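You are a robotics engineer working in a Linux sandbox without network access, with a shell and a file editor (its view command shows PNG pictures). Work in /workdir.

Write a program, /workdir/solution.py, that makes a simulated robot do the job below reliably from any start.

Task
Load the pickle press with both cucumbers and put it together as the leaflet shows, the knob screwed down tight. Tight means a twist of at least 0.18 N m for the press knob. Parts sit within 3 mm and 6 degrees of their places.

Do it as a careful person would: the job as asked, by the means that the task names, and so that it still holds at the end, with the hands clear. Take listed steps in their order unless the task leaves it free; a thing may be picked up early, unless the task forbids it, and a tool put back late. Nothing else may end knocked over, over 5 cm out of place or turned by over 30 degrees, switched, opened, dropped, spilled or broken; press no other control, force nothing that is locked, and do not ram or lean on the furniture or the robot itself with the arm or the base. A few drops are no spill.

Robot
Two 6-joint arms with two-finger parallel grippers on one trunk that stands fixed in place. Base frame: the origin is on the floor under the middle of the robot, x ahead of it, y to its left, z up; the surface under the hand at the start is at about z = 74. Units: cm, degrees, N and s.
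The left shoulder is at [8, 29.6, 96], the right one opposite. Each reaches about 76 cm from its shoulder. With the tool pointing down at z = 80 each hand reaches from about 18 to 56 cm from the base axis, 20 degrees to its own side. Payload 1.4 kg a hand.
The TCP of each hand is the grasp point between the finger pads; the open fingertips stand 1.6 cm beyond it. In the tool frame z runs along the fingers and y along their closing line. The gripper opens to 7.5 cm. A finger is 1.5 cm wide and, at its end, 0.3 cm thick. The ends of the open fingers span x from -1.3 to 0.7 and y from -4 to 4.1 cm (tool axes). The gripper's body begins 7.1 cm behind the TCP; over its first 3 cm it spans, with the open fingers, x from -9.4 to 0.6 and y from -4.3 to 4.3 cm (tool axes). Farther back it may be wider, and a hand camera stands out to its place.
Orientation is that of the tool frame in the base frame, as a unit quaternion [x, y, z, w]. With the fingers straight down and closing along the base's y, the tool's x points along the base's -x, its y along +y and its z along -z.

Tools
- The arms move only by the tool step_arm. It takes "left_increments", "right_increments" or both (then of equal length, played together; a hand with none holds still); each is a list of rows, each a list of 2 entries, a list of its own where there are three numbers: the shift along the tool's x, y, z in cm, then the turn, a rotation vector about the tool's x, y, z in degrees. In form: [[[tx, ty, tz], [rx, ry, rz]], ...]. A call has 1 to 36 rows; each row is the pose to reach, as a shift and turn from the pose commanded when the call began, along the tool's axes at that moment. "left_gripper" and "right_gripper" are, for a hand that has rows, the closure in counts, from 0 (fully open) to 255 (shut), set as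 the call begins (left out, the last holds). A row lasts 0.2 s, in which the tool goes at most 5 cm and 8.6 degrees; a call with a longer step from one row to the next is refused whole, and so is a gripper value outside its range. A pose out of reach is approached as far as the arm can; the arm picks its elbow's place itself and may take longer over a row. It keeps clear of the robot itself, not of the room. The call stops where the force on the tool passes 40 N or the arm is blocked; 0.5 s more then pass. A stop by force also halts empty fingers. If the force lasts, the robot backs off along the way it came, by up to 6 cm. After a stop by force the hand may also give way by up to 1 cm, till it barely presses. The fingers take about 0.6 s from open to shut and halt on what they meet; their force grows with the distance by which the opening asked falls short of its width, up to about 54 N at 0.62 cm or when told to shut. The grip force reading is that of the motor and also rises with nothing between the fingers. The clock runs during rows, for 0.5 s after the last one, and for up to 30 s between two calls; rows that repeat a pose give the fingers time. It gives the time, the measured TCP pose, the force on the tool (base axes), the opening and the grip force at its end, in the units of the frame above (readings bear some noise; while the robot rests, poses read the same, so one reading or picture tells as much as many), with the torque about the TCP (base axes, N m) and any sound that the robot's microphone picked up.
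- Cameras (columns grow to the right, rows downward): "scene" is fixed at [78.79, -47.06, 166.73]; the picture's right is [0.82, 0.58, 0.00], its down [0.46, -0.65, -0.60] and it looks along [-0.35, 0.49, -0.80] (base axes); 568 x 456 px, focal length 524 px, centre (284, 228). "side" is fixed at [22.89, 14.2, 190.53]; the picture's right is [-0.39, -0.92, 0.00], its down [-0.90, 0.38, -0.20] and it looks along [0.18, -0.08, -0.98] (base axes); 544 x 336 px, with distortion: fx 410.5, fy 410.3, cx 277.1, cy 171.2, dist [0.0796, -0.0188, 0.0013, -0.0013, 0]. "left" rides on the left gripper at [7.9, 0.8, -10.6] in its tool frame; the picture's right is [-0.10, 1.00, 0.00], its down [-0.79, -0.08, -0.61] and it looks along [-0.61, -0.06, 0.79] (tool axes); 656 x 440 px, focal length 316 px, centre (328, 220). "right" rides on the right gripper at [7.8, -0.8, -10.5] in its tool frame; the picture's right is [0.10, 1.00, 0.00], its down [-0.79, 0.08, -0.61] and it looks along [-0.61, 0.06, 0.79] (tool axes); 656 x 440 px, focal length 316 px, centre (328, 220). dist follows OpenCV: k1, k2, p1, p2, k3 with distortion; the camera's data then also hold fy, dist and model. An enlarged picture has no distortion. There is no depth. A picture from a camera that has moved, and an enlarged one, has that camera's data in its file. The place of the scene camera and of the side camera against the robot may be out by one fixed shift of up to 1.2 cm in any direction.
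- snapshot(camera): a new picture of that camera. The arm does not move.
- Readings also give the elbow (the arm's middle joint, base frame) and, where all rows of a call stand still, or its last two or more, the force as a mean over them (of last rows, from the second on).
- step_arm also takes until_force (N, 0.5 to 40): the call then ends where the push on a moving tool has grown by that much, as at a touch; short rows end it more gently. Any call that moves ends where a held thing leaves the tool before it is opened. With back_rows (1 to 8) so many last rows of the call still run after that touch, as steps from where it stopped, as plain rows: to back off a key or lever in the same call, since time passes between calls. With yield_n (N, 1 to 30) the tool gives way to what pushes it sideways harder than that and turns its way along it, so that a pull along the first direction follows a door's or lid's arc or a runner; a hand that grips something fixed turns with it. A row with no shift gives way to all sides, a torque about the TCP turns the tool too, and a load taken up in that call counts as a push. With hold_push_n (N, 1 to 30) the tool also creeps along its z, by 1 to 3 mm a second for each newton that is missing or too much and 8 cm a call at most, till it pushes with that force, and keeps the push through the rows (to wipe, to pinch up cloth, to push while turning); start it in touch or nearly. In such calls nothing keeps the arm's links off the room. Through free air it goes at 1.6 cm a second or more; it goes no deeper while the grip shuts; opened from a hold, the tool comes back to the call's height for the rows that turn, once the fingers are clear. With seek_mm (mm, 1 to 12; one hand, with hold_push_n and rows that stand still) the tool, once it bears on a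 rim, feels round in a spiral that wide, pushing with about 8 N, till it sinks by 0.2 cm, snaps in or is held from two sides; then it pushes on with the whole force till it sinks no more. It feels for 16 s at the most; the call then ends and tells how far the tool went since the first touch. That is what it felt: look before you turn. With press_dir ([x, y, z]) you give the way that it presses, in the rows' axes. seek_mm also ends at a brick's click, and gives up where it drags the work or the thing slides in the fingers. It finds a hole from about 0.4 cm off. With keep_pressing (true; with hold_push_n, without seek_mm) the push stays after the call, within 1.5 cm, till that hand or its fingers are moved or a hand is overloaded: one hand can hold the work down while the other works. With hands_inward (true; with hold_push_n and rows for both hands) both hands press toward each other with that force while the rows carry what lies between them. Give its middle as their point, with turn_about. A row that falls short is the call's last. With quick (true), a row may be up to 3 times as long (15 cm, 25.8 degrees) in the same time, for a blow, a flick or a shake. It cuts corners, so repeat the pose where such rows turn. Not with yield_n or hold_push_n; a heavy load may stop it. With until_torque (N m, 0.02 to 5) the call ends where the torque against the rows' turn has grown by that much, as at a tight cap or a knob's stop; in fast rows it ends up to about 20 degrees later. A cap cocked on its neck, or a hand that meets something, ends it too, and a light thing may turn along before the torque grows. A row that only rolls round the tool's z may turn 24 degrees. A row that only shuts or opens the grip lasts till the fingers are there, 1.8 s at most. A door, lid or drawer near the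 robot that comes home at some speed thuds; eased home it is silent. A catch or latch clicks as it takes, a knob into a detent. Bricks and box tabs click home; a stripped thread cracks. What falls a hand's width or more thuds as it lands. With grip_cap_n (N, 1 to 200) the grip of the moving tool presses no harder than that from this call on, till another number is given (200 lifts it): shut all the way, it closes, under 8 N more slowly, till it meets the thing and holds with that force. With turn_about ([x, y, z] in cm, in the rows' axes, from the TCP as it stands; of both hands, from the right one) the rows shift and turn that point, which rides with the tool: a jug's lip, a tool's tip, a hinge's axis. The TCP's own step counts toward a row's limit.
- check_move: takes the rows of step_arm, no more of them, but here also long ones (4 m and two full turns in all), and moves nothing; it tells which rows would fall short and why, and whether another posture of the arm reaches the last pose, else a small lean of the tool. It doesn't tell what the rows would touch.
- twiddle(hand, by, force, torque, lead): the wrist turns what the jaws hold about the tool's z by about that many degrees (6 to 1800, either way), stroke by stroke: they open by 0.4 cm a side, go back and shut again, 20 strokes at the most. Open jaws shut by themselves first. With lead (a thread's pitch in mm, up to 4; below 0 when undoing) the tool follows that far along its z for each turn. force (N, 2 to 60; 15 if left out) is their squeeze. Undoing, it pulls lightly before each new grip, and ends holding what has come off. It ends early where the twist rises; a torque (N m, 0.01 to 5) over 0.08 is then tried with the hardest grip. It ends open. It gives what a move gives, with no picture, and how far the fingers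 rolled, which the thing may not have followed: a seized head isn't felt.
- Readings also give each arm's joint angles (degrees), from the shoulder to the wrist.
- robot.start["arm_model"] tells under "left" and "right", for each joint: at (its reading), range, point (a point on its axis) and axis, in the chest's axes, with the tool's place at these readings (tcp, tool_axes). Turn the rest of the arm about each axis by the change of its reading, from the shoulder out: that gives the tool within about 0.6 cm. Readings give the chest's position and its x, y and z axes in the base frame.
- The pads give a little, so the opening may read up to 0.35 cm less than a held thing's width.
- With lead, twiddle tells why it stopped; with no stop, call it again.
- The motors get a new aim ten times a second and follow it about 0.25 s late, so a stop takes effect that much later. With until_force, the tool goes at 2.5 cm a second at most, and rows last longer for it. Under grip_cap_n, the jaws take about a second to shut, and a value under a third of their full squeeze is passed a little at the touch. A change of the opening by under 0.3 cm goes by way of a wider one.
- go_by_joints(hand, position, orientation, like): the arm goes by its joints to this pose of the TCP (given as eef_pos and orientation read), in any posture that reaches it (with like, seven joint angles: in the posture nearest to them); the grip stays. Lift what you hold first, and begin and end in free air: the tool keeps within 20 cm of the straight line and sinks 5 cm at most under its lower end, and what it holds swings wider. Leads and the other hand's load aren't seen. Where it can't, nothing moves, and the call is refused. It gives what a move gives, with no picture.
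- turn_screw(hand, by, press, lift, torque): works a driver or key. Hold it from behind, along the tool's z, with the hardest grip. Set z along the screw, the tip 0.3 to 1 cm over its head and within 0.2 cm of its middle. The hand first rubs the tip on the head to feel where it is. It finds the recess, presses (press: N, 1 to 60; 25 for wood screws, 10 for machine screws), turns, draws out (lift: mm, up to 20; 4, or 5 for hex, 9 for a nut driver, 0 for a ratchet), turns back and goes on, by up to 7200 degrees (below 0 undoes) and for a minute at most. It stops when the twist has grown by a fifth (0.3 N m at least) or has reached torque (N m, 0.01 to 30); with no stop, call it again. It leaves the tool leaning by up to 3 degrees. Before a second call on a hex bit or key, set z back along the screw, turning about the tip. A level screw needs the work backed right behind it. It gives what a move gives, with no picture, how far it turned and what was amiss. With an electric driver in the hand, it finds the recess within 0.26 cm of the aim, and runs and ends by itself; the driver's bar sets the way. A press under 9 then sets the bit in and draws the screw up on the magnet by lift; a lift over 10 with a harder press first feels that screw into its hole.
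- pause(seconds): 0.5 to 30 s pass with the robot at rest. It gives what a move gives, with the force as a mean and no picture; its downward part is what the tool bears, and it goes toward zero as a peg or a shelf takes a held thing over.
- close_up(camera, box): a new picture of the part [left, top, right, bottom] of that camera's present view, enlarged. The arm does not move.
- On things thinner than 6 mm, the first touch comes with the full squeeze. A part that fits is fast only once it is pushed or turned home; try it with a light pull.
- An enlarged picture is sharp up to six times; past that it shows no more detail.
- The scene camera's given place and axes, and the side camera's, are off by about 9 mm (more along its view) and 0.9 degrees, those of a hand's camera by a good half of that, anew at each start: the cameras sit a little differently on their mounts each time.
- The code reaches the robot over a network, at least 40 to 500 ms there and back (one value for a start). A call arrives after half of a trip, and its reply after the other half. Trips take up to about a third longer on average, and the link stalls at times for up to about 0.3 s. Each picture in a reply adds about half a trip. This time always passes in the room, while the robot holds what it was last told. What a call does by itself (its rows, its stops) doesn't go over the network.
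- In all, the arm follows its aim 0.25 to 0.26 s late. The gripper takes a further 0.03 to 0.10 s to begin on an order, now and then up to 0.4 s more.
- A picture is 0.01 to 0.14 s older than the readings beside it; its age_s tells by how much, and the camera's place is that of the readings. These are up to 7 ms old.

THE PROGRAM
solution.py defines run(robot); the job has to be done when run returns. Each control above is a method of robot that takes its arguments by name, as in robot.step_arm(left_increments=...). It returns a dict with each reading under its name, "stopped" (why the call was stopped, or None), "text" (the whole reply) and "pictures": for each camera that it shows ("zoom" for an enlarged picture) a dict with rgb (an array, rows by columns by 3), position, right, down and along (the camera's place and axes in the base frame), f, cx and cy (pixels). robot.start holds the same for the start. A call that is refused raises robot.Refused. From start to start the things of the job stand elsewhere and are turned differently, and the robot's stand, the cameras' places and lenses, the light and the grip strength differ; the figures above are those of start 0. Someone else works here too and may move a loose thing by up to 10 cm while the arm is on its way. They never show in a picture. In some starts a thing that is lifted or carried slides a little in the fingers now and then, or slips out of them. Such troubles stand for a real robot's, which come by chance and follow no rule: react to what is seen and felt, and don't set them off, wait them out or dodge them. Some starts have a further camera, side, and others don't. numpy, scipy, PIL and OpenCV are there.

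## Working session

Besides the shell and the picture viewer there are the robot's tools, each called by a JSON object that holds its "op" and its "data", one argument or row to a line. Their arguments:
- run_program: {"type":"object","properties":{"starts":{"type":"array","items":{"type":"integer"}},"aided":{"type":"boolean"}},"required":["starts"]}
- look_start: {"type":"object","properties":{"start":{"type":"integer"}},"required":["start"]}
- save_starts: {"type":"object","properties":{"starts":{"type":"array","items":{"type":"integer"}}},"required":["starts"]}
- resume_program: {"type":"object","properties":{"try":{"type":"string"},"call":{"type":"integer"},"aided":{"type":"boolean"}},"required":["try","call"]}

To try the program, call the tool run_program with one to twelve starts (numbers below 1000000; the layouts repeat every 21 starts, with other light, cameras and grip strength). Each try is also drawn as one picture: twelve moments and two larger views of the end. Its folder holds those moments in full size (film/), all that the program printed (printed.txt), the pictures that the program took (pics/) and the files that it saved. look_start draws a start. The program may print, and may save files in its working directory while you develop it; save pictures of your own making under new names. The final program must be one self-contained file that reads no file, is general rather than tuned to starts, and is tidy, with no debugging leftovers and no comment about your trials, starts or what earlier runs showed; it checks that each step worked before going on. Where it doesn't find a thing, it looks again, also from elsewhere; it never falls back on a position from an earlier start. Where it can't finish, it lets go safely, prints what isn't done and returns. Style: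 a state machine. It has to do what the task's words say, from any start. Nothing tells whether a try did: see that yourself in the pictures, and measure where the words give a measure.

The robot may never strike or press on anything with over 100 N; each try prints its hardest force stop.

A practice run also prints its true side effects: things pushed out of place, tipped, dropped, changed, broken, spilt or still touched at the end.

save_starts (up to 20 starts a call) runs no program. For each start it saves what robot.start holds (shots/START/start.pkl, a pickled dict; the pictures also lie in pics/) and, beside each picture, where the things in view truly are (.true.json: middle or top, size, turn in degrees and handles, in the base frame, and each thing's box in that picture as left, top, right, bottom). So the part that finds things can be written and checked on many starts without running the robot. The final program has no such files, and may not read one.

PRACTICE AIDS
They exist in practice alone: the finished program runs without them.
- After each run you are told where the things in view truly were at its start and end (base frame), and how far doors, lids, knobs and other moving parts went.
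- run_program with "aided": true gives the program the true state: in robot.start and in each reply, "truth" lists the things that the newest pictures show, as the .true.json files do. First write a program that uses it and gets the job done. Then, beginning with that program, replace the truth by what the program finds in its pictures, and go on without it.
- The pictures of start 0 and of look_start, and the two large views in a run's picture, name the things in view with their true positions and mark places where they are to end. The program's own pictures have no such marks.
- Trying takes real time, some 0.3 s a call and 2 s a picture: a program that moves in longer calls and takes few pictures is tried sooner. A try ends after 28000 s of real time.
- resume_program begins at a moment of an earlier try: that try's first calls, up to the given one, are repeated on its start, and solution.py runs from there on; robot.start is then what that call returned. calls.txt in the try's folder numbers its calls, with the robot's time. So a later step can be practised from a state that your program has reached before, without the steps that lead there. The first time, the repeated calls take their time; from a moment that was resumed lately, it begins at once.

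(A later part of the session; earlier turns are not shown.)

```bash
cd /workdir && ls -la . src dev runs && cat src/a_base.py src/b_view.py src/c_models.py
```

```text
.:
total 52
drwxr-xr-x  9 agent agent 4096 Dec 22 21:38 .
drwxr-xr-x 22 root  root  4096 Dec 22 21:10 ..
drwxr-xr-x  2 agent agent 4096 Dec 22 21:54 dev
-rw-r--r--  1 agent agent  833 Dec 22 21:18 mont.py
drwxr-xr-x  2 agent agent 4096 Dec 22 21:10 pics
-rwxr-xr-x  1 agent agent   75 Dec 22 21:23 py
drwxr-xr-x 11 agent agent 4096 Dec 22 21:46 runs
drwxr-xr-x 22 agent agent 4096 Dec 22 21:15 shots
-rw-r--r--  1 agent agent 5324 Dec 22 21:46 solution.py
drwxr-xr-x  2 agent agent 4096 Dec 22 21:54 src
drwxr-xr-x  3 agent agent 4096 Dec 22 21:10 start0
drwxr-xr-x  2 agent agent 4096 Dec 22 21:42 tmp

dev:
total 56
drwxr-xr-x 2 agent agent 4096 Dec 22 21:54 .
drwxr-xr-x 9 agent agent 4096 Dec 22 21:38 ..
-rw-r--r-- 1 agent agent 2558 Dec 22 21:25 an0.py
-rw-r--r-- 1 agent agent 2153 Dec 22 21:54 debug.py
-rw-r--r-- 1 agent agent 1059 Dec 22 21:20 e1.py
-rw-r--r-- 1 agent agent 2348 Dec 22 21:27 e2.py
-rw-r--r-- 1 agent agent 1620 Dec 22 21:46 e3.py
-rw-r--r-- 1 agent agent 1640 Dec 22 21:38 fit1.py
-rw-r--r-- 1 agent agent 2433 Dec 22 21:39 fit2.py
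-rw-r--r-- 1 agent agent 2140 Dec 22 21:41 fit3.py
-rw-r--r-- 1 agent agent 3344 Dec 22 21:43 fit4.py
-rw-r--r-- 1 agent agent 3704 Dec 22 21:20 kin0.py
-rw-r--r-- 1 agent agent  860 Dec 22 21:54 lib.py
-rw-r--r-- 1 agent agent  198 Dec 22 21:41 setd.py

runs:
total 44
drwxr-xr-x 11 agent agent 4096 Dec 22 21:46 .
drwxr-xr-x  9 agent agent 4096 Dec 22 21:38 ..
drwxr-xr-x  4 agent agent 4096 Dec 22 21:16 002_start0
drwxr-xr-x  4 agent agent 4096 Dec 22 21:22 003_start0
drwxr-xr-x  4 agent agent 4096 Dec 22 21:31 004_start0
drwxr-xr-x  4 agent agent 4096 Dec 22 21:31 004_start1
drwxr-xr-x  4 agent agent 4096 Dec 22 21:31 004_start12
drwxr-xr-x  4 agent agent 4096 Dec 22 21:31 004_start16
drwxr-xr-x  4 agent agent 4096 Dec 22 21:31 004_start3
drwxr-xr-x  4 agent agent 4096 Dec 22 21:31 004_start7
drwxr-xr-x  4 agent agent 4096 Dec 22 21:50 005_start0

src:
total 52
drwxr-xr-x 2 agent agent  4096 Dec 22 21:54 .
drwxr-xr-x 9 agent agent  4096 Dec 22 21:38 ..
-rw-r--r-- 1 agent agent  2271 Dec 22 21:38 a_base.py
-rw-r--r-- 1 agent agent  3749 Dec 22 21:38 b_view.py
-rw-r--r-- 1 agent agent  7344 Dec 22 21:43 c_models.py
-rw-r--r-- 1 agent agent  6930 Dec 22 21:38 d_fit.py
-rw-r--r-- 1 agent agent 15053 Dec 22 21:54 e_arm.py
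-rw-r--r-- 1 agent agent  2420 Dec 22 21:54 f_calib.py
"""Load a pickle press with two cucumbers and assemble it: plate, sleeve, lid, knob.

Lengths are in cm, angles in degrees, forces in N.  Poses are 4x4 matrices; a part's own
frame has its origin at the middle of its foot, with z up (a cucumber's lies at its middle).
"""
import cv2
import numpy as np
from scipy.optimize import least_squares
from scipy.spatial.transform import Rotation

TABLE_Z = 74.0
TRAY_FLOOR = 0.4
UP = np.array([0.0, 0.0, 1.0])


# ---------------------------------------------------------------- geometry

def rot(vector):
    """Rotation matrix of a rotation vector in degrees."""
    return cv2.Rodrigues(np.radians(np.asarray(vector, float)))[0]


def rotvec(matrix):
    return np.degrees(Rotation.from_matrix(matrix).as_rotvec())


def rot_z(angle):
    return rot([0, 0, angle])


def pose(position=(0, 0, 0), rotation=None):
    result = np.eye(4)
    result[:3, 3] = position
    if rotation is not None:
        result[:3, :3] = rotation
    return result


def inv(frame):
    return pose(-frame[:3, :3].T @ frame[:3, 3], frame[:3, :3].T)


def apply(frame, points):
    return np.asarray(points, float) @ frame[:3, :3].T + frame[:3, 3]


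def nudged(frame, step):
    """The frame shifted by step[:3] and turned about its origin by step[3:], in base axes."""
    return pose(frame[:3, 3] + step[:3], rot(step[3:]) @ frame[:3, :3])


def shifted(frame, shift):
    return pose(frame[:3, 3] + shift, frame[:3, :3])


def difference(frame, origin):
    """The step that nudges origin onto frame."""
    return np.r_[frame[:3, 3] - origin[:3, 3], rotvec(frame[:3, :3] @ origin[:3, :3].T)]


def norm(vector):
    return float(np.linalg.norm(vector))


def unit(vectors):
    vectors = np.asarray(vectors, float)
    return vectors / (np.linalg.norm(vectors, axis=-1, keepdims=True) + 1e-9)


def wrap(angle, period=360.0):
    return (angle + period / 2) % period - period / 2


def bearing(vector):
    return float(np.degrees(np.arctan2(vector[1], vector[0])))


def yaw_of(frame):
    return bearing(frame[:3, 0])


def lean_of(frame):
    """Angle between the frame's z and the vertical."""
    return float(np.degrees(np.arccos(np.clip(frame[2, 2], -1, 1))))


def levelled(frame):
    return pose(frame[:3, 3], rot_z(yaw_of(frame)))


# ---------------------------------------------------------------- pictures

LIGHT, DARK, GREY, RED, YELLOW, GREEN, PALE, RIDGE = range(8)
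WOOD = np.array([1.0, 0.75, 0.5], np.float32)


class View:
    """A picture with its camera's pose, split into one channel for each kind of surface."""

    def __init__(self, picture, frame, gain=None):
        self.frame = frame
        self.f = picture["f"]
        self.centre = np.array([picture["cx"], picture["cy"]]) - 0.5
        self.rgb = np.ascontiguousarray(picture["rgb"])
        if picture.get("dist") is not None:
            matrix = np.array([[self.f, 0, self.centre[0]], [0, self.f, self.centre[1]], [0, 0, 1]])
            self.rgb = cv2.undistort(self.rgb, matrix, np.array(picture["dist"], float))
        self.size = np.array(self.rgb.shape[1::-1])
        self.hidden = np.zeros(self.rgb.shape[:2], np.uint8)
        self.gain = self.balance_on_table() if gain is None else gain
        r, g, b = cv2.split(cv2.GaussianBlur(self.rgb * self.gain, (0, 0), 0.8))
        light = 0.2 * r + 0.4 * g + 0.6 * b
        grey = 3.0 * np.clip((g - r) / (r + 0.1), -0.45, 0.1)
        self.channels = [light, -light, grey, 0.8 * (r - 1.5 * g), 0.9 * g + 0.1 * r - 1.5 * b,
                         2.0 * (g - 0.55 * r - 0.6 * b), 1.5 * b - 0.5 * r, light]

    def balance_on_table(self):
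        """Colour gains that bring the table top to a fixed shade."""
        x, y = np.meshgrid(np.arange(24, 66, 0.7), np.arange(-45, 65, 0.7))
        pixels = self.project(np.c_[x.ravel(), y.ravel(), np.full(x.size, TABLE_Z)])
        u, v = pixels[self.shows(pixels)].astype(int).T
        colours = self.rgb[v, u].astype(np.float32) + 1
        r, g, b = colours.T
        wood = colours[(r > 70) & (g > 0.58 * r) & (g < 0.9 * r) & (b > 0.4 * g) & (b < 0.8 * g)]
        return WOOD / np.median(wood, axis=0) if len(wood) > 50 else np.full(3, 1 / 150, np.float32)

    @property
    def eye(self):
        return self.frame[:3, 3]

    def project(self, points):
        local = (np.asarray(points, float) - self.eye) @ self.frame[:3, :3]
        return local[..., :2] / np.maximum(local[..., 2:], 0.05) * self.f + self.centre

    def on_level(self, pixels, z):
        """Where the rays through these pixels meet the height z."""
        flat = (np.asarray(pixels, float) - self.centre) / self.f
        rays = np.concatenate([flat, np.ones_like(flat[..., :1])], axis=-1) @ self.frame[:3, :3].T
        return self.eye + rays * (z - self.eye[2]) / np.minimum(rays[..., 2:], -1e-3)

    def scale(self, point):
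        """Pixels to the cm at this point."""
        return self.f / max((point - self.eye) @ self.frame[:3, 2], 1.0)

    def shows(self, pixels, margin=2):
        inside = np.all((pixels >= margin) & (pixels <= self.size - 1 - margin), axis=-1)
        at = np.clip(pixels, 0, self.size - 1).astype(int)
        return inside & (self.hidden[at[..., 1], at[..., 0]] == 0)

    def hide(self, corners, margin=0.0):
        """Mark the part of the picture that a convex body covers."""
        corners = corners[(corners - self.eye) @ self.frame[:3, 2] > 1.0]
        if len(corners) >= 3:
            hull = cv2.convexHull(self.project(corners).round().astype(np.int32))
            width = int(np.clip(2 * margin * self.scale(corners.mean(axis=0)), 1, 200))
            cv2.fillConvexPoly(self.hidden, hull, 1)
            cv2.polylines(self.hidden, [hull], True, 1, width)


def sample(image, pixels):
    """Interpolated values of an image at an array of pixels of any shape."""
    flat = pixels.reshape(len(pixels), -1, 2).astype(np.float32)
    values = cv2.remap(image, flat, None, cv2.INTER_LINEAR, borderMode=cv2.BORDER_REPLICATE)
    return values.reshape(pixels.shape[:-1])


# ---------------------------------------------------------------- outlines of the parts
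# An outline is an array of edge samples for a given eye, one to a row: point, tangent, the
# way in which the channel falls, channel, and whether the eye can see the sample.

D = dict(tub_l=9.49, tub_w=6.735, tub_h=5.9, tub_r=1.3, tub_t=0.24, post_r=0.585, post_h=10.0, tip_r=0.48, rib1=1.4, rib2=5.0, rib_z=0.77,
         foot_in=0.14, foot_z=0.19,
         plate_l=8.7, plate_w=5.95, plate_t=0.4, hub_r=1.3, hub_h=2.8, bore=0.645, bore_z=2.8,
         lid_l=9.7, lid_w=6.95, lid_z0=0.63, lid_z1=0.81, collar_r=2.0, collar_h=2.2, lid_bore=1.275, lid_bore_z=2.15,
         sleeve_r=1.2, sleeve_h=2.73, sl_top_r=1.2, sl_foot_r=1.2, sl_bore=0.672, sl_bore_z=2.73,
         knob_r=2.35, knob_lobe=0.117, knob_z0=2.0, knob_z1=3.2, stem_r=1.2, cuke_r=1.3, cuke_l=6.5,
         f0x=0.651,f0y=-0.023,f0z=1.336, f1x=0.790,f1y=0.224,f1z=1.247, f2x=0.768,f2y=0.725,f2z=-1.440, f3x=0.810,f3y=2.294,f3z=-5.280, f4x=0.506,f4y=2.494,f4z=-6.448,
         f5x=-0.713,f5y=-0.046,f5z=0.968,f6x=-5.315,f6y=0.183,f6z=-4.544)


def edge(points, tangents, outward, channel, seen=True):
    rows = np.empty((len(points), 11))
    rows[:, 0:3], rows[:, 3:6], rows[:, 6:9] = points, tangents, outward
    rows[:, 9], rows[:, 10] = channel, seen
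    return rows


def line(start, end, outward, channel, count, seen=True):
    start, end = np.array(start, float), np.array(end, float)
    along = (np.arange(count)[:, None] + 0.5) / count
    return edge(start + along * (end - start), unit(end - start), outward, channel, seen)


def circle(radius, count, lobe=0.0):
    """Points and outward normals of a level circle, or of a six-lobed one."""
    angle = (np.arange(count) + 0.5) * 2 * np.pi / count
    radial = np.c_[np.cos(angle), np.sin(angle), np.zeros(count)]
    radii = (radius + lobe * np.cos(6 * angle))[:, None]
    slope = (6 * lobe * np.sin(6 * angle))[:, None]
    return radial * radii, unit(radial * radii + np.cross(UP, radial) * slope)


def rectangle(half_length, half_width, corner=0.3):
    """Points and outward normals of a level rectangle's sides, without the corners."""
    points, normals = [], []
    for sign in (-1, 1):
        for x in np.linspace(corner - half_length, half_length - corner, 22):
            points.append([x, sign * half_width, 0])
            normals.append([0, sign, 0])
        for y in np.linspace(corner - half_width, half_width - corner, 16):
            points.append([sign * half_length, y, 0])
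            normals.append([sign, 0, 0])
    return np.array(points), np.array(normals, float)


def facing(shape, eye):
    points, normals = shape
    return np.sum((eye - points) * normals, axis=1) > 0


def ring(shape, z, channel, seen=True, sign=1):
    points, normals = shape
    return edge(points + z * UP, np.cross(UP, normals), sign * normals, channel, seen)


def prism(shape, bottom, top, channel, eye):
    """The level edges of an upright prism's silhouette."""
    near = facing(shape, eye)
    return np.vstack([ring(shape, bottom, channel, near == (eye[2] > bottom)),
                      ring(shape, top, channel, near != (eye[2] > top))])


def flanks(radius, bottom, top, channel, eye, count):
    """The two upright edges of a cylinder's silhouette."""
    spread = np.degrees(np.arccos(min(radius / max(norm(eye[:2]), 1e-6), 1.0)))
    sides = [rot_z(bearing(eye) + sign * spread)[:, 0] for sign in (-1, 1)]
    return np.vstack([line(radius * side + bottom * UP, radius * side + top * UP, side, channel, count,
                           spread > 30) for side in sides])


def under(rows, eye, z, half_size, round_cover=False):
    """Hide the samples that a level cover at the height z keeps from the eye."""
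    points = rows[:, :3]
    crossing = (points + (eye - points) * ((z - points[:, 2]) / (eye[2] - points[:, 2] + 1e-9))[:, None])[:, :2]
    reach = np.linalg.norm(crossing / half_size, ord=2 if round_cover else np.inf, axis=1)
    rows[:, 10] *= ~((points[:, 2] < z) & (eye[2] > z) & (reach < 1))
    return rows


def post_outline(eye, bottom):
    tip = circle(D["tip_r"], 16)
    return np.vstack([flanks(D["post_r"], bottom, 9.7, PALE, eye, 16),
                      ring(tip, D["post_h"], PALE, tip[1] @ unit(eye * [1, 1, 0]) < -0.6)])


def wall_outline(eye):
    outer = rectangle(D["tub_l"], D["tub_w"], 1.5)
    inner = rectangle(D["tub_l"] - D["tub_t"], D["tub_w"] - D["tub_t"], 1.5)
    foot = rectangle(D["tub_l"] - D["foot_in"], D["tub_w"] - D["foot_in"], 1.5)
    near = facing(outer, eye)
    steep = np.sum((eye - outer[0]) * outer[1], axis=1) < 0.1 * eye[2]
    return np.vstack([ring(outer, D["tub_h"], GREY, ~near), ring(inner, D["tub_h"], GREY, ~steep, -1),
                      ring(foot, D["foot_z"], GREY, ~steep)[::2]])


def tub_outline(eye):
    ribs = [line([-6, y, D["rib_z"]], [6, y, D["rib_z"]], [0, 1, 0], RIDGE, 12)
            for y in (-D["rib2"], -D["rib1"], D["rib1"], D["rib2"])]
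    return np.vstack([wall_outline(eye), post_outline(eye, 2.0)] + ribs)


def plate_outline(eye):
    return np.vstack([ring(rectangle(D["plate_l"], D["plate_w"]), D["plate_t"], LIGHT),
                      ring(circle(D["bore"], 16), D["bore_z"], DARK)])


def lid_outline(eye):
    return np.vstack([prism(rectangle(D["lid_l"], D["lid_w"]), D["lid_z0"], D["lid_z1"], RED, eye),
                      ring(circle(D["lid_bore"], 32), D["lid_bore_z"], RED, True, -1)])


def sleeve_outline(eye):
    top, foot = circle(D["sl_top_r"], 40), circle(D["sl_foot_r"], 40)
    return np.vstack([ring(top, D["sleeve_h"], YELLOW, ~facing(top, eye)), ring(foot, 0, YELLOW, facing(foot, eye)),
                      flanks(D["sleeve_r"], 0.1, 2.7, YELLOW, eye, 10),
                      ring(circle(D["sl_bore"], 24), D["sl_bore_z"], YELLOW, True, -1)])


def knob_outline(eye):
    stem = circle(D["stem_r"], 32)
    below = np.vstack([ring(stem, 0, GREY, facing(stem, eye)), flanks(D["stem_r"], 0.1, 1.8, GREY, eye, 6)])
    return np.vstack([prism(circle(D["knob_r"], 72, D["knob_lobe"]), D["knob_z0"], D["knob_z1"], PALE, eye),
                      under(below, eye, D["knob_z0"], 2.6, True)])


def cucumber_outline(eye):
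    side = unit(np.cross([1, 0, 0], eye))
    toward = np.cross(side, [1, 0, 0])
    offset = min(D["cuke_r"] / norm(eye[1:]), 0.9)
    rows = []
    for sign in (-1, 1):
        out = sign * side * np.sqrt(1 - offset ** 2) + toward * offset
        end = np.array([sign * D["cuke_l"], 0, 0])
        rows.append(line(D["cuke_r"] * out - end, D["cuke_r"] * out + end, out, GREEN, 20))
        sight = unit(eye - end)
        angle = np.radians(np.linspace(-60, 60, 7))[:, None]
        cap = sign * np.cos(angle) * np.cross(sight, side) + np.sin(angle) * side
        rows.append(edge(end + D["cuke_r"] * cap, np.cross(sight, cap), cap, GREEN))
    return np.vstack(rows)


def finger_outline(opening):
    rows = []
    for sign in (-1, 1):
        v = [np.array([D[f"f{i}x"], sign * (D[f"f{i}y"] + opening / 2), D[f"f{i}z"]]) for i in range(7)]
        out = np.array([0, sign, 0])
        rows += [line(v[0], v[1], [1, 0, 1], DARK, 4), line(v[1], v[2], out, DARK, 14), line(v[2], v[3], out, DARK, 14),
                 line(v[3], v[4], out, DARK, 4), line(v[0], v[5], -out, DARK, 8), line(v[5], v[6], -out, DARK, 14)]
    return np.vstack(rows)
```

```bash
cd /workdir && cat src/d_fit.py src/e_arm.py
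```

```text
# ---------------------------------------------------------------- fitting outlines to pictures

class Fit:
    """A pose found in pictures, with the share of the outline in view and the share of that which matched."""

    def __init__(self, frame, match=0.0, in_view=0.0, spread=None):
        self.frame, self.match, self.in_view = frame, match, in_view
        self.spread = np.full(6, np.inf) if spread is None else spread

    def good(self, match=0.6, in_view=0.45):
        return self.match >= match and self.in_view >= in_view


def projected_outline(view, outline, frame):
    """Points, channels, pixels and outward pixel normals of the samples that face the camera."""
    rows = outline(apply(inv(frame), view.eye))
    rows = rows[rows[:, 10] > 0]
    pixels = view.project(apply(frame, rows[:, :3]))
    along = unit(view.project(apply(frame, rows[:, :3] + 0.02 * rows[:, 3:6])) - pixels)
    outward = view.project(apply(frame, rows[:, :3] + 0.02 * rows[:, 6:9])) - pixels
    normals = np.c_[-along[:, 1], along[:, 0]]
    normals *= np.where(np.sum(normals * outward, axis=1) < 0, -1, 1)[:, None]
    return rows[:, :3], rows[:, 9].astype(int), pixels, normals


def find_edges(view, outline, frame, reach):
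    """Search across the outline, up to reach pixels each way, for the edge that each sample stands for."""
    points, channels, pixels, normals = projected_outline(view, outline, frame)
    offsets = np.arange(-np.ceil(reach) - 1, np.ceil(reach) + 2)
    along = np.c_[-normals[:, 1], normals[:, 0]]
    grid = (pixels[:, None, None] + offsets[None, :, None, None] * normals[:, None, None]
            + np.array([-2.0, 0, 2.0])[None, None, :, None] * along[:, None, None])
    response = np.zeros((len(points), len(offsets)))
    for channel in np.unique(channels):
        pick = channels == channel
        image, at, across = view.channels[channel], grid[pick], normals[pick, None, None]
        if channel == RIDGE:
            width = max(2.0, 0.25 * view.scale(frame[:3, 3]))
            sides = [sample(image, at + sign * width * across).mean(axis=2) for sign in (-1, 1)]
            response[pick] = sample(image, at).mean(axis=2) - 0.5 * (np.maximum(*sides) + np.mean(sides, axis=0))
        else:
            response[pick] = (sample(image, at - 1.2 * across) - sample(image, at + 1.2 * across)).mean(axis=2)
    middle = response[:, 1:-1]
    peaks = (middle >= response[:, :-2]) & (middle > response[:, 2:])
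    best = np.argmax(middle * peaks * np.exp(-0.7 * (offsets[1:-1] / reach) ** 2), axis=1)
    index = np.arange(len(points))
    before, peak, after = (response[index, best + k] for k in range(3))
    shift = offsets[best + 1] + np.clip(0.5 * (after - before) / np.maximum(2 * peak - before - after, 1e-6), -1, 1)
    targets = pixels + shift[:, None] * normals
    in_view = view.shows(pixels)
    found = in_view & view.shows(targets) & peaks[index, best] & (peak > 0.025)
    return points[found], targets[found], normals[found], np.minimum(peak[found] / 0.08, 1.0), in_view


def solve_pose(matches, frame, prior, sigma):
    """Robust least squares on matches (view, points, pixels, normals, weights, tolerance in pixels)."""
    stiffness = np.diag(1 / np.asarray(sigma, float) ** 2)
    for _ in range(4):
        hessian, gradient = stiffness.copy(), stiffness @ difference(prior, frame)
        for view, points, targets, normals, weights, tolerance in matches:
            world = apply(frame, points)
            local = (world - view.eye) @ view.frame[:3, :3]
            depth = np.maximum(local[:, 2:], 0.5)
            slope = np.c_[normals, -np.sum(normals * local[:, :2] / depth, axis=1)] * view.f / depth
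            slope = slope @ view.frame[:3, :3].T
            jacobian = np.c_[slope, np.radians(np.cross(world - frame[:3, 3], slope))]
            residual = np.sum((targets - view.project(world)) * normals, axis=1)
            weight = weights / tolerance ** 2 / (1 + (residual / tolerance) ** 2) ** 2
            hessian += jacobian.T @ (jacobian * weight[:, None])
            gradient += jacobian.T @ (residual * weight)
        frame = nudged(frame, np.linalg.solve(hessian, gradient))
    return frame, np.sqrt(np.diag(np.linalg.inv(hessian)))


def refine(views, outline, guess, sigma, reach=0.6):
    """Pull the outline onto the edges within reach (cm) of it; sigma is how well the guess is known."""
    frame, spread = guess, None
    for share in (1.0, 0.8, 0.55, 0.35, 0.2, 0.1, 0.0):
        matches = []
        for view in views:
            scale = view.scale(frame[:3, 3])
            pixels = float(np.clip(max(share * reach, 0.06) * scale, 2.5, 60))
            matches.append((view, *find_edges(view, outline, frame, pixels)[:4], 0.5 * pixels))
        frame, spread = solve_pose(matches, frame, guess, np.asarray(sigma) * (1 + 2 * share))
    return judged(views, outline, frame, spread)


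def judged(views, outline, frame, spread=None):
    """How well the outline at this pose lies on edges."""
    matched = seen = total = 0
    for view in views:
        tolerance = max(1.2, 0.05 * view.scale(frame[:3, 3]))
        points, targets, _, weights, in_view = find_edges(view, outline, frame, 3 * tolerance)
        close = np.linalg.norm(targets - view.project(apply(frame, points)), axis=1) < tolerance
        matched, seen, total = matched + np.sqrt(weights[close]).sum(), seen + in_view.sum(), total + len(in_view)
    return Fit(frame, matched / max(seen, 1), seen / max(total, 1), spread)


def sweep(view, outline, guess, span, step, turns):
    """Try the outline on a level grid round the guess and at each turn; gives the best score and pose."""
    gap = max(1.5, 0.8 * step * view.scale(guess[:3, 3]))
    ticks = np.arange(-np.ceil(span / step), np.ceil(span / step) + 1) * step
    shifts = np.array([[x, y, 0] for x in ticks for y in ticks])
    soft, best = {}, (-np.inf, guess)
    for turn in turns:
        frame = nudged(guess, np.array([0, 0, 0, 0, 0, turn]))
        points, channels, _, normals = (part[::2] for part in projected_outline(view, outline, frame))
        pixels = view.project(apply(frame, points)[:, None] + shifts[None])
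        gain = np.zeros(pixels.shape[:2])
        for channel in np.unique(channels):
            if channel not in soft:
                soft[channel] = cv2.GaussianBlur(view.channels[channel], (0, 0), 0.3 * gap)
            pick = channels == channel
            inner, outer = (sample(soft[channel], pixels[pick] + sign * gap * normals[pick, None]) for sign in (-1, 1))
            gain[pick] = 2 * sample(soft[channel], pixels[pick]) - inner - outer if channel == RIDGE else inner - outer
        shown = view.shows(pixels)
        scores = np.sum(np.tanh(gain / 0.2) * shown, axis=0) / (0.6 * shown.sum(axis=0) + 0.4 * len(points))
        if scores.max() > best[0]:
            best = (float(scores.max()), shifted(frame, shifts[scores.argmax()]))
    return best


# ---------------------------------------------------------------- the arms

JOINTS = [0, 1, 3, 4, 5, 6]
FULL_OPENING = 7.5
MAX_ROWS = 36
FINGERS_DOWN = np.diag([-1.0, 1.0, -1.0])

# What may set the true tool apart from the readings, as mean and spread: joint offsets, sag
# under the arm's weight, backlash, the seat of the arm's base and that of the tool.
ERROR_MEAN = np.r_[np.zeros(6), 0, 0.03, 0.06, 0.2, 0, 0, -0.12, 0, 0, -0.03, -0.08, -0.03, np.zeros(12)]
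ERROR_SIGMA = np.r_[0.6, 0.9, 0.9, 2.4, 1.8, 1.8, 0.01, 0.06, 0.1, 0.15, 0.1, 0.01, np.full(6, 0.05),
                    0.6, 0.5, 0.6, 0.4, 0.9, 0.01, 0.08, 0.08, 0.08, 0.3, 0.3, 0.3]


class Trouble(Exception):
    """A step did not go as it should."""


class Dropped(Trouble):
    """The held thing has left the fingers."""


def angle_about(axis, start, end):
    start, end = (v - axis * (axis @ v) for v in (start, end))
    return np.degrees(np.arctan2(np.linalg.det([axis, start, end]), start @ end))


def tool_axes(heading, tilt):
    """Fingers that close level and point down, swung forward by tilt toward the heading."""
    return rot_z(heading) @ rot([0, -tilt, 0]) @ FINGERS_DOWN


class Chain:
    """Kinematics of one arm: a base turn, three parallel pitches, a wrist swing and a roll."""

    def __init__(self, start, side):
        model = start["arm_model"][side]
        chest = pose(start["chest position"], np.array(start["chest axes"]).T)
        self.home = np.array(model["at"])[JOINTS]
        self.limits = np.array(model["range"])[JOINTS]
        self.points = apply(chest, np.array(model["point"])[JOINTS])
        self.axes = unit(np.array(model["axis"])[JOINTS] @ chest[:3, :3].T)
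        self.tool = pose(apply(chest, model["tcp"]), rot(rotvec(chest[:3, :3] @ np.array(model["tool_axes"]).T)))
        self.base = self.points[0]
        self.wrist = self.points[5] + self.axes[5] * (self.axes[5] @ (self.points[4] - self.points[5]))

    def links(self, joints):
        """Tool pose, and the joints' axes and points."""
        frame, axes, points = np.eye(4), [], []
        for axis, point, angle in zip(self.axes, self.points, joints - self.home):
            axes.append(frame[:3, :3] @ axis)
            points.append(apply(frame, point))
            turn = rot(axis * angle)
            frame = frame @ pose(point - turn @ point, turn)
        return frame @ self.tool, np.array(axes), np.array(points)

    def forward(self, joints):
        return self.links(joints)[0]

    def inverse(self, frame):
        """Joint angles for a tool pose; one that is too far off comes out with the elbow past its stop."""
        turn, pitch, _, _, swing, roll = self.axes
        _, shoulder, elbow, hand, _, _ = self.points
        motion = frame @ inv(self.tool)
        wrist = apply(motion, self.wrist)
        d1 = angle_about(turn, self.wrist - self.base, wrist - self.base)
        back = rot(-d1 * turn)
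        rest, wrist = back @ motion[:3, :3], self.base + back @ (wrist - self.base)
        sideways = np.arcsin(np.clip(pitch @ rest @ roll, -1, 1)) - np.arcsin(pitch @ roll)
        d5 = np.degrees(sideways) * np.sign(np.linalg.det([pitch, swing, roll]))
        swung = rot(d5 * swing)
        total = angle_about(pitch, swung @ roll, rest @ roll)
        pitched = rot(total * pitch)
        d6 = angle_about(roll, swing, (pitched @ swung).T @ rest @ swing)
        upper, lower = elbow - shoulder, hand - elbow
        reach = wrist - pitched @ (self.wrist - hand) - shoulder
        cosine = (reach @ reach - upper @ upper - lower @ lower) / (2 * norm(upper) * norm(lower))
        d3 = np.degrees(np.arccos(np.clip(cosine, -1, 1))) - angle_about(pitch, upper, lower)
        d2 = angle_about(pitch, upper + rot(d3 * pitch) @ lower, reach)
        joints = wrap(self.home + [d1, d2, d3, total - d2 - d3, d5, d6])
        joints[2] -= 100 * max(cosine - 1, 0)
        return joints

    def room(self, joints):
        """Degrees to the nearest joint stop, stretched elbow or shoulder folded back onto the trunk."""
        return min(np.min(joints - self.limits[:, 0]), np.min(self.limits[:, 1] - joints),
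                   0.5 * (joints[2] - 20), joints[1] + 25)


class Arm:
    """One arm with its gripper and camera.  Poses going in and out are true ones, not readings."""

    def __init__(self, link, side):
        self.link, self.side = link, side
        self.sign = 1 if side == "left" else -1
        self.chain = Chain(link.start, side)
        self.errors = ERROR_MEAN.copy()
        self.joints = self.chain.home
        self.play = np.zeros(6)
        self.read(link.start)
        self.command = self.chain.forward(self.joints)
        self.friction = np.array([0.25, 1.2, 0.7, 0.6, 0.62, 0.62])
        self.droop = np.zeros(6)
        self.heading = np.zeros(6)
        self.given_mount = inv(self.command) @ camera_frame(link.start["pictures"][side])
        self.mount = self.given_mount
        self.holding = False

    def read(self, reply):
        """Take in a reply; the finely read tool position sharpens the coarsely read joint angles."""
        joints = np.array(reply[self.side + "_joint angles"])[JOINTS]
        frame, axes, points = self.chain.links(joints)
        jacobian = np.radians(np.cross(axes, frame[:3, 3] - points)).T
        miss = reply[self.side + "_eef_pos"] - frame[:3, 3]
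        joints += jacobian.T @ np.linalg.solve(jacobian @ jacobian.T + 0.05 * np.eye(3), miss)
        self.play = np.clip(self.play + (joints - self.joints) / 0.15, -1, 1)
        self.joints = joints
        self.opening = reply[self.side + "_gripper_width"]
        self.torque = np.array(reply[self.side + "_torque"])

    def model(self, joints, play, about=None):
        """True tool pose at these readings; with a point, also how its pose changes with each error."""
        frame, axes, points = self.chain.links(joints)
        masses = [(1.2, apply(frame, [-4, 0, -13]), 6), (1.6, 0.25 * points[2] + 0.75 * points[3], 3),
                  (1.4, 0.5 * (points[1] + points[2]), 2)]
        load = sum(0.098 * mass * np.sum(np.cross(UP, at - points) * axes, axis=1) * (np.arange(6) < carried_by)
                   for mass, at, carried_by in masses)
        offset, sag, backlash, base, tool = self.errors.reshape(5, 6)
        seat = pose(self.chain.base)
        frame = (nudged(seat, base) @ inv(seat) @ self.chain.forward(joints + offset + sag * load + backlash * play)
                 @ nudged(np.eye(4), tool))
        if about is None:
            return frame

        def turns(directions, centres):
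            return np.c_[np.radians(np.cross(directions, about - centres)), directions]

        by_joint, own = turns(axes, points), frame[:3, :3].T
        return frame, np.vstack([by_joint, by_joint * load[:, None], by_joint * play[:, None],
                                 np.eye(3, 6), turns(np.eye(3), self.chain.base),
                                 own @ np.eye(3, 6), turns(own, frame[:3, 3])]).T

    @property
    def frame(self):
        return self.model(self.joints, self.play)

    def joints_for(self, frame, play=None):
        aim = frame
        for _ in range(3):
            joints = self.chain.inverse(aim)
            truly = self.model(joints, self.play if play is None else play)
            aim = frame @ inv(truly) @ self.chain.forward(joints)
        return self.chain.inverse(aim)

    def reach_to(self, point):
        return norm((point - self.chain.base)[:2])

    def follow(self, path, rest=2, free=True, push=None, **options):
        """Run through joint angles, a row each, leading every joint by its friction.

        In free air, what is still missing at the end corrects the friction and droop.  A push gives
        for each row a further lead of the joints, with which the tool bears on something.
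        """
        aims, anchor, play, last = [], self.joints.copy(), self.play, self.joints
        for index, joints in enumerate(path):
            ahead = path[min(index + 1, len(path) - 1)] - anchor
            step = np.where(np.abs(joints - anchor) > 0.08, joints - anchor, ahead)
            moving = np.abs(step) > 0.08
            self.heading = np.where(moving, np.sign(step), self.heading)
            anchor = np.where(moving, joints, anchor)
            play, last = np.clip(play + (joints - last) / 0.15, -1, 1), joints
            aim = joints + self.heading * self.friction + self.droop + (0 if push is None else push[index])
            aims.append(np.clip(aim, self.chain.limits[:, 0] + 0.3, self.chain.limits[:, 1] - 0.3))
        travelled = np.ptp(np.vstack([self.joints, *path]), axis=0)
        self.send([self.chain.forward(aim) for aim in aims + aims[-1:] * rest], **options)
        if free:
            self.play = play
            miss = np.clip(path[-1] - self.joints, -3, 3) * (travelled > 0.5)
            shared = np.clip(0.3 * miss * self.heading, -0.08, 0.08)
            self.friction = np.clip(self.friction + shared, 0.1, [0.6, 2.0, 1.4, 1.2, 1.1, 1.1])
            self.droop += miss - shared * self.heading

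    def send(self, frames, **options):
        for first in range(0, len(frames), MAX_ROWS):
            batch = frames[first:first + MAX_ROWS]
            steps = [inv(self.command) @ frame for frame in batch]
            rows = [[step[:3, 3].tolist(), rotvec(step[:3, :3]).tolist()] for step in steps]
            reply = self.link.call("step_arm", **{self.side + "_increments": rows}, **options)
            self.command = batch[-1]
            if reply["stopped"] or "out of reach" in reply["text"]:
                note("STOP", reply["stopped"], [l for l in reply["text"].split("\n") if "out of reach" in l])
                self.regain_command()
                self.check_hold()
                raise Trouble(f"the {self.side} arm stopped short ({reply['stopped'] or 'out of reach'})")
            self.check_hold()

    def check_hold(self):
        if self.holding and self.opening < 0.25:
            self.holding = False
            raise Dropped(f"it slipped out of the {self.side} hand")

    def regain_command(self):
        """After a stop the commanded pose is unknown: command the present one anew."""
        reply = self.link.call("pause", seconds=1.0)
        try:
            self.link.call("go_by_joints", hand=self.side, position=reply[self.side + "_eef_pos"],
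                           orientation=reply[self.side + "_orientation"], like=reply[self.side + "_joint angles"])
        except Trouble:
            pass
        self.command = self.chain.forward(np.array(reply[self.side + "_joint angles"])[JOINTS])
        self.heading, self.droop = np.zeros(6), np.zeros(6)

    def swing_path(self, stations, pace=1.0):
        """Rows along straight runs in joint space, easing into the last station."""
        path, start = [], self.joints
        for goal in stations:
            probes = [self.chain.forward(start + share * (goal - start)) for share in np.linspace(0, 1, 7)]
            steps = np.array([difference(b, a) for a, b in zip(probes, probes[1:])])
            rows = 6 * max(np.linalg.norm(steps[:, :3], axis=1).max() / 3.2,
                           np.linalg.norm(steps[:, 3:], axis=1).max() / 6.0, np.abs(goal - start).max() / 48)
            count = int(np.ceil(rows / pace)) + 3
            speed = np.minimum(np.minimum(np.arange(count) + 0.3, np.arange(count)[::-1] + 0.3) / 2, 1)
            path += [start + share * (goal - start) for share in np.cumsum(speed) / speed.sum()]
            start = goal
        return path

    def line_path(self, start, goal, speed):
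        step = difference(goal, start)
        count = max(2, int(np.ceil(max(norm(step[:3]) / (0.2 * speed), norm(step[3:]) / 3.0))))
        path = [self.joints_for(nudged(start, step * (k + 1) / count)) for k in range(count)]
        if min(self.chain.room(joints) for joints in path) < -2:
            raise Trouble(f"the {self.side} arm cannot reach that far")
        return path

    def line_to(self, goal, speed=5.0, start=None, **options):
        self.follow(self.line_path(self.frame if start is None else start, goal, speed), **options)

    def settle(self, goal, onward, point=(0, 0, 0), tolerance=0.08, tries=4):
        """Come to rest at the goal with every joint already taken up for going on in the direction onward."""
        trend = self.joints_for(shifted(goal, unit(onward))) - self.joints_for(goal)
        side = np.where(np.abs(trend) > 0.04, np.sign(trend), 1.0)
        joints = self.joints_for(goal, side)
        run_up = side * [0.6, 0.7, 0.6, 0.8, 0.8, 0.8]
        for _ in range(tries):
            self.follow([joints - share * run_up for share in (1, 1, 1, 0.6, 0.25, 0)])
            miss = apply(self.frame, point) - apply(goal, point)
            across = norm(np.cross(miss, unit(onward)))
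            note("   settle", miss.round(2), (self.joints - joints).round(2))
            if across < tolerance and norm(miss) < 0.25:
                break

    def set_opening(self, opening, rows=3, **options):
        closure = int(np.clip(round(255 * (1 - opening / FULL_OPENING)), 0, 255))
        self.holding = False
        self.send([self.command] * rows, **{self.side + "_gripper": closure}, **options)

    def squeeze(self, force):
        self.set_opening(0.0, rows=7, grip_cap_n=force)

    def bodies(self):
        """Corners of the convex pieces of the hand: the fingers and their rail first, then wrist and camera."""
        finger = np.array([(0.8, -0.05, 1.5), (0.8, 0.3, 1.5), (-0.9, -0.05, 1.1), (0.8, 0.8, -1.4), (-3.0, 0, -1.6),
                           (0.8, 0, -1.4), (0.8, 2.4, -5.3), (0.6, 2.6, -6.5), (0.6, 0, -6.5), (-7.0, 0, -6.5),
                           (-3.0, 2.6, -8.0)]) + [0, self.opening / 2, 0]
        pieces = [part * [1, sign, 1] for sign in (-1, 1) for part in (finger[:6], finger[3:])]
        pieces += [box_corners((-9.4, -5.0, -10.5), (0.6, 5.0, -6.4)), box_corners((-8, -3.5, -28), (-1, 3.5, -10)),
                   box_corners((-14, -3.5, -21), (-8, 3.5, -13)), box_corners((-1, -1.8, -15), (10, 1.8, -9))]
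        frame = self.frame
        return [apply(frame, piece) for piece in pieces]


def box_corners(low, high):
    return np.array(np.meshgrid(*zip(low, high)), float).reshape(3, -1).T


def camera_frame(picture):
    return pose(picture["position"], rot(rotvec(np.array([picture[k] for k in ("right", "down", "along")]).T)))


class Link:
    """The robot's controls; keeps the arms' readings fresh."""

    def __init__(self, robot):
        self.robot, self.start = robot, robot.start
        self.arms = {side: Arm(self, side) for side in ("left", "right")}

    def call(self, control, **arguments):
        count_call()
        try:
            reply = getattr(self.robot, control)(**arguments)
        except self.robot.Refused as refusal:
            raise Trouble(f"{control} was refused: {refusal}") from None
        keep_truth(reply)
        if "left_eef_pos" in reply:
            for arm in self.arms.values():
                arm.read(reply)
        return reply
```

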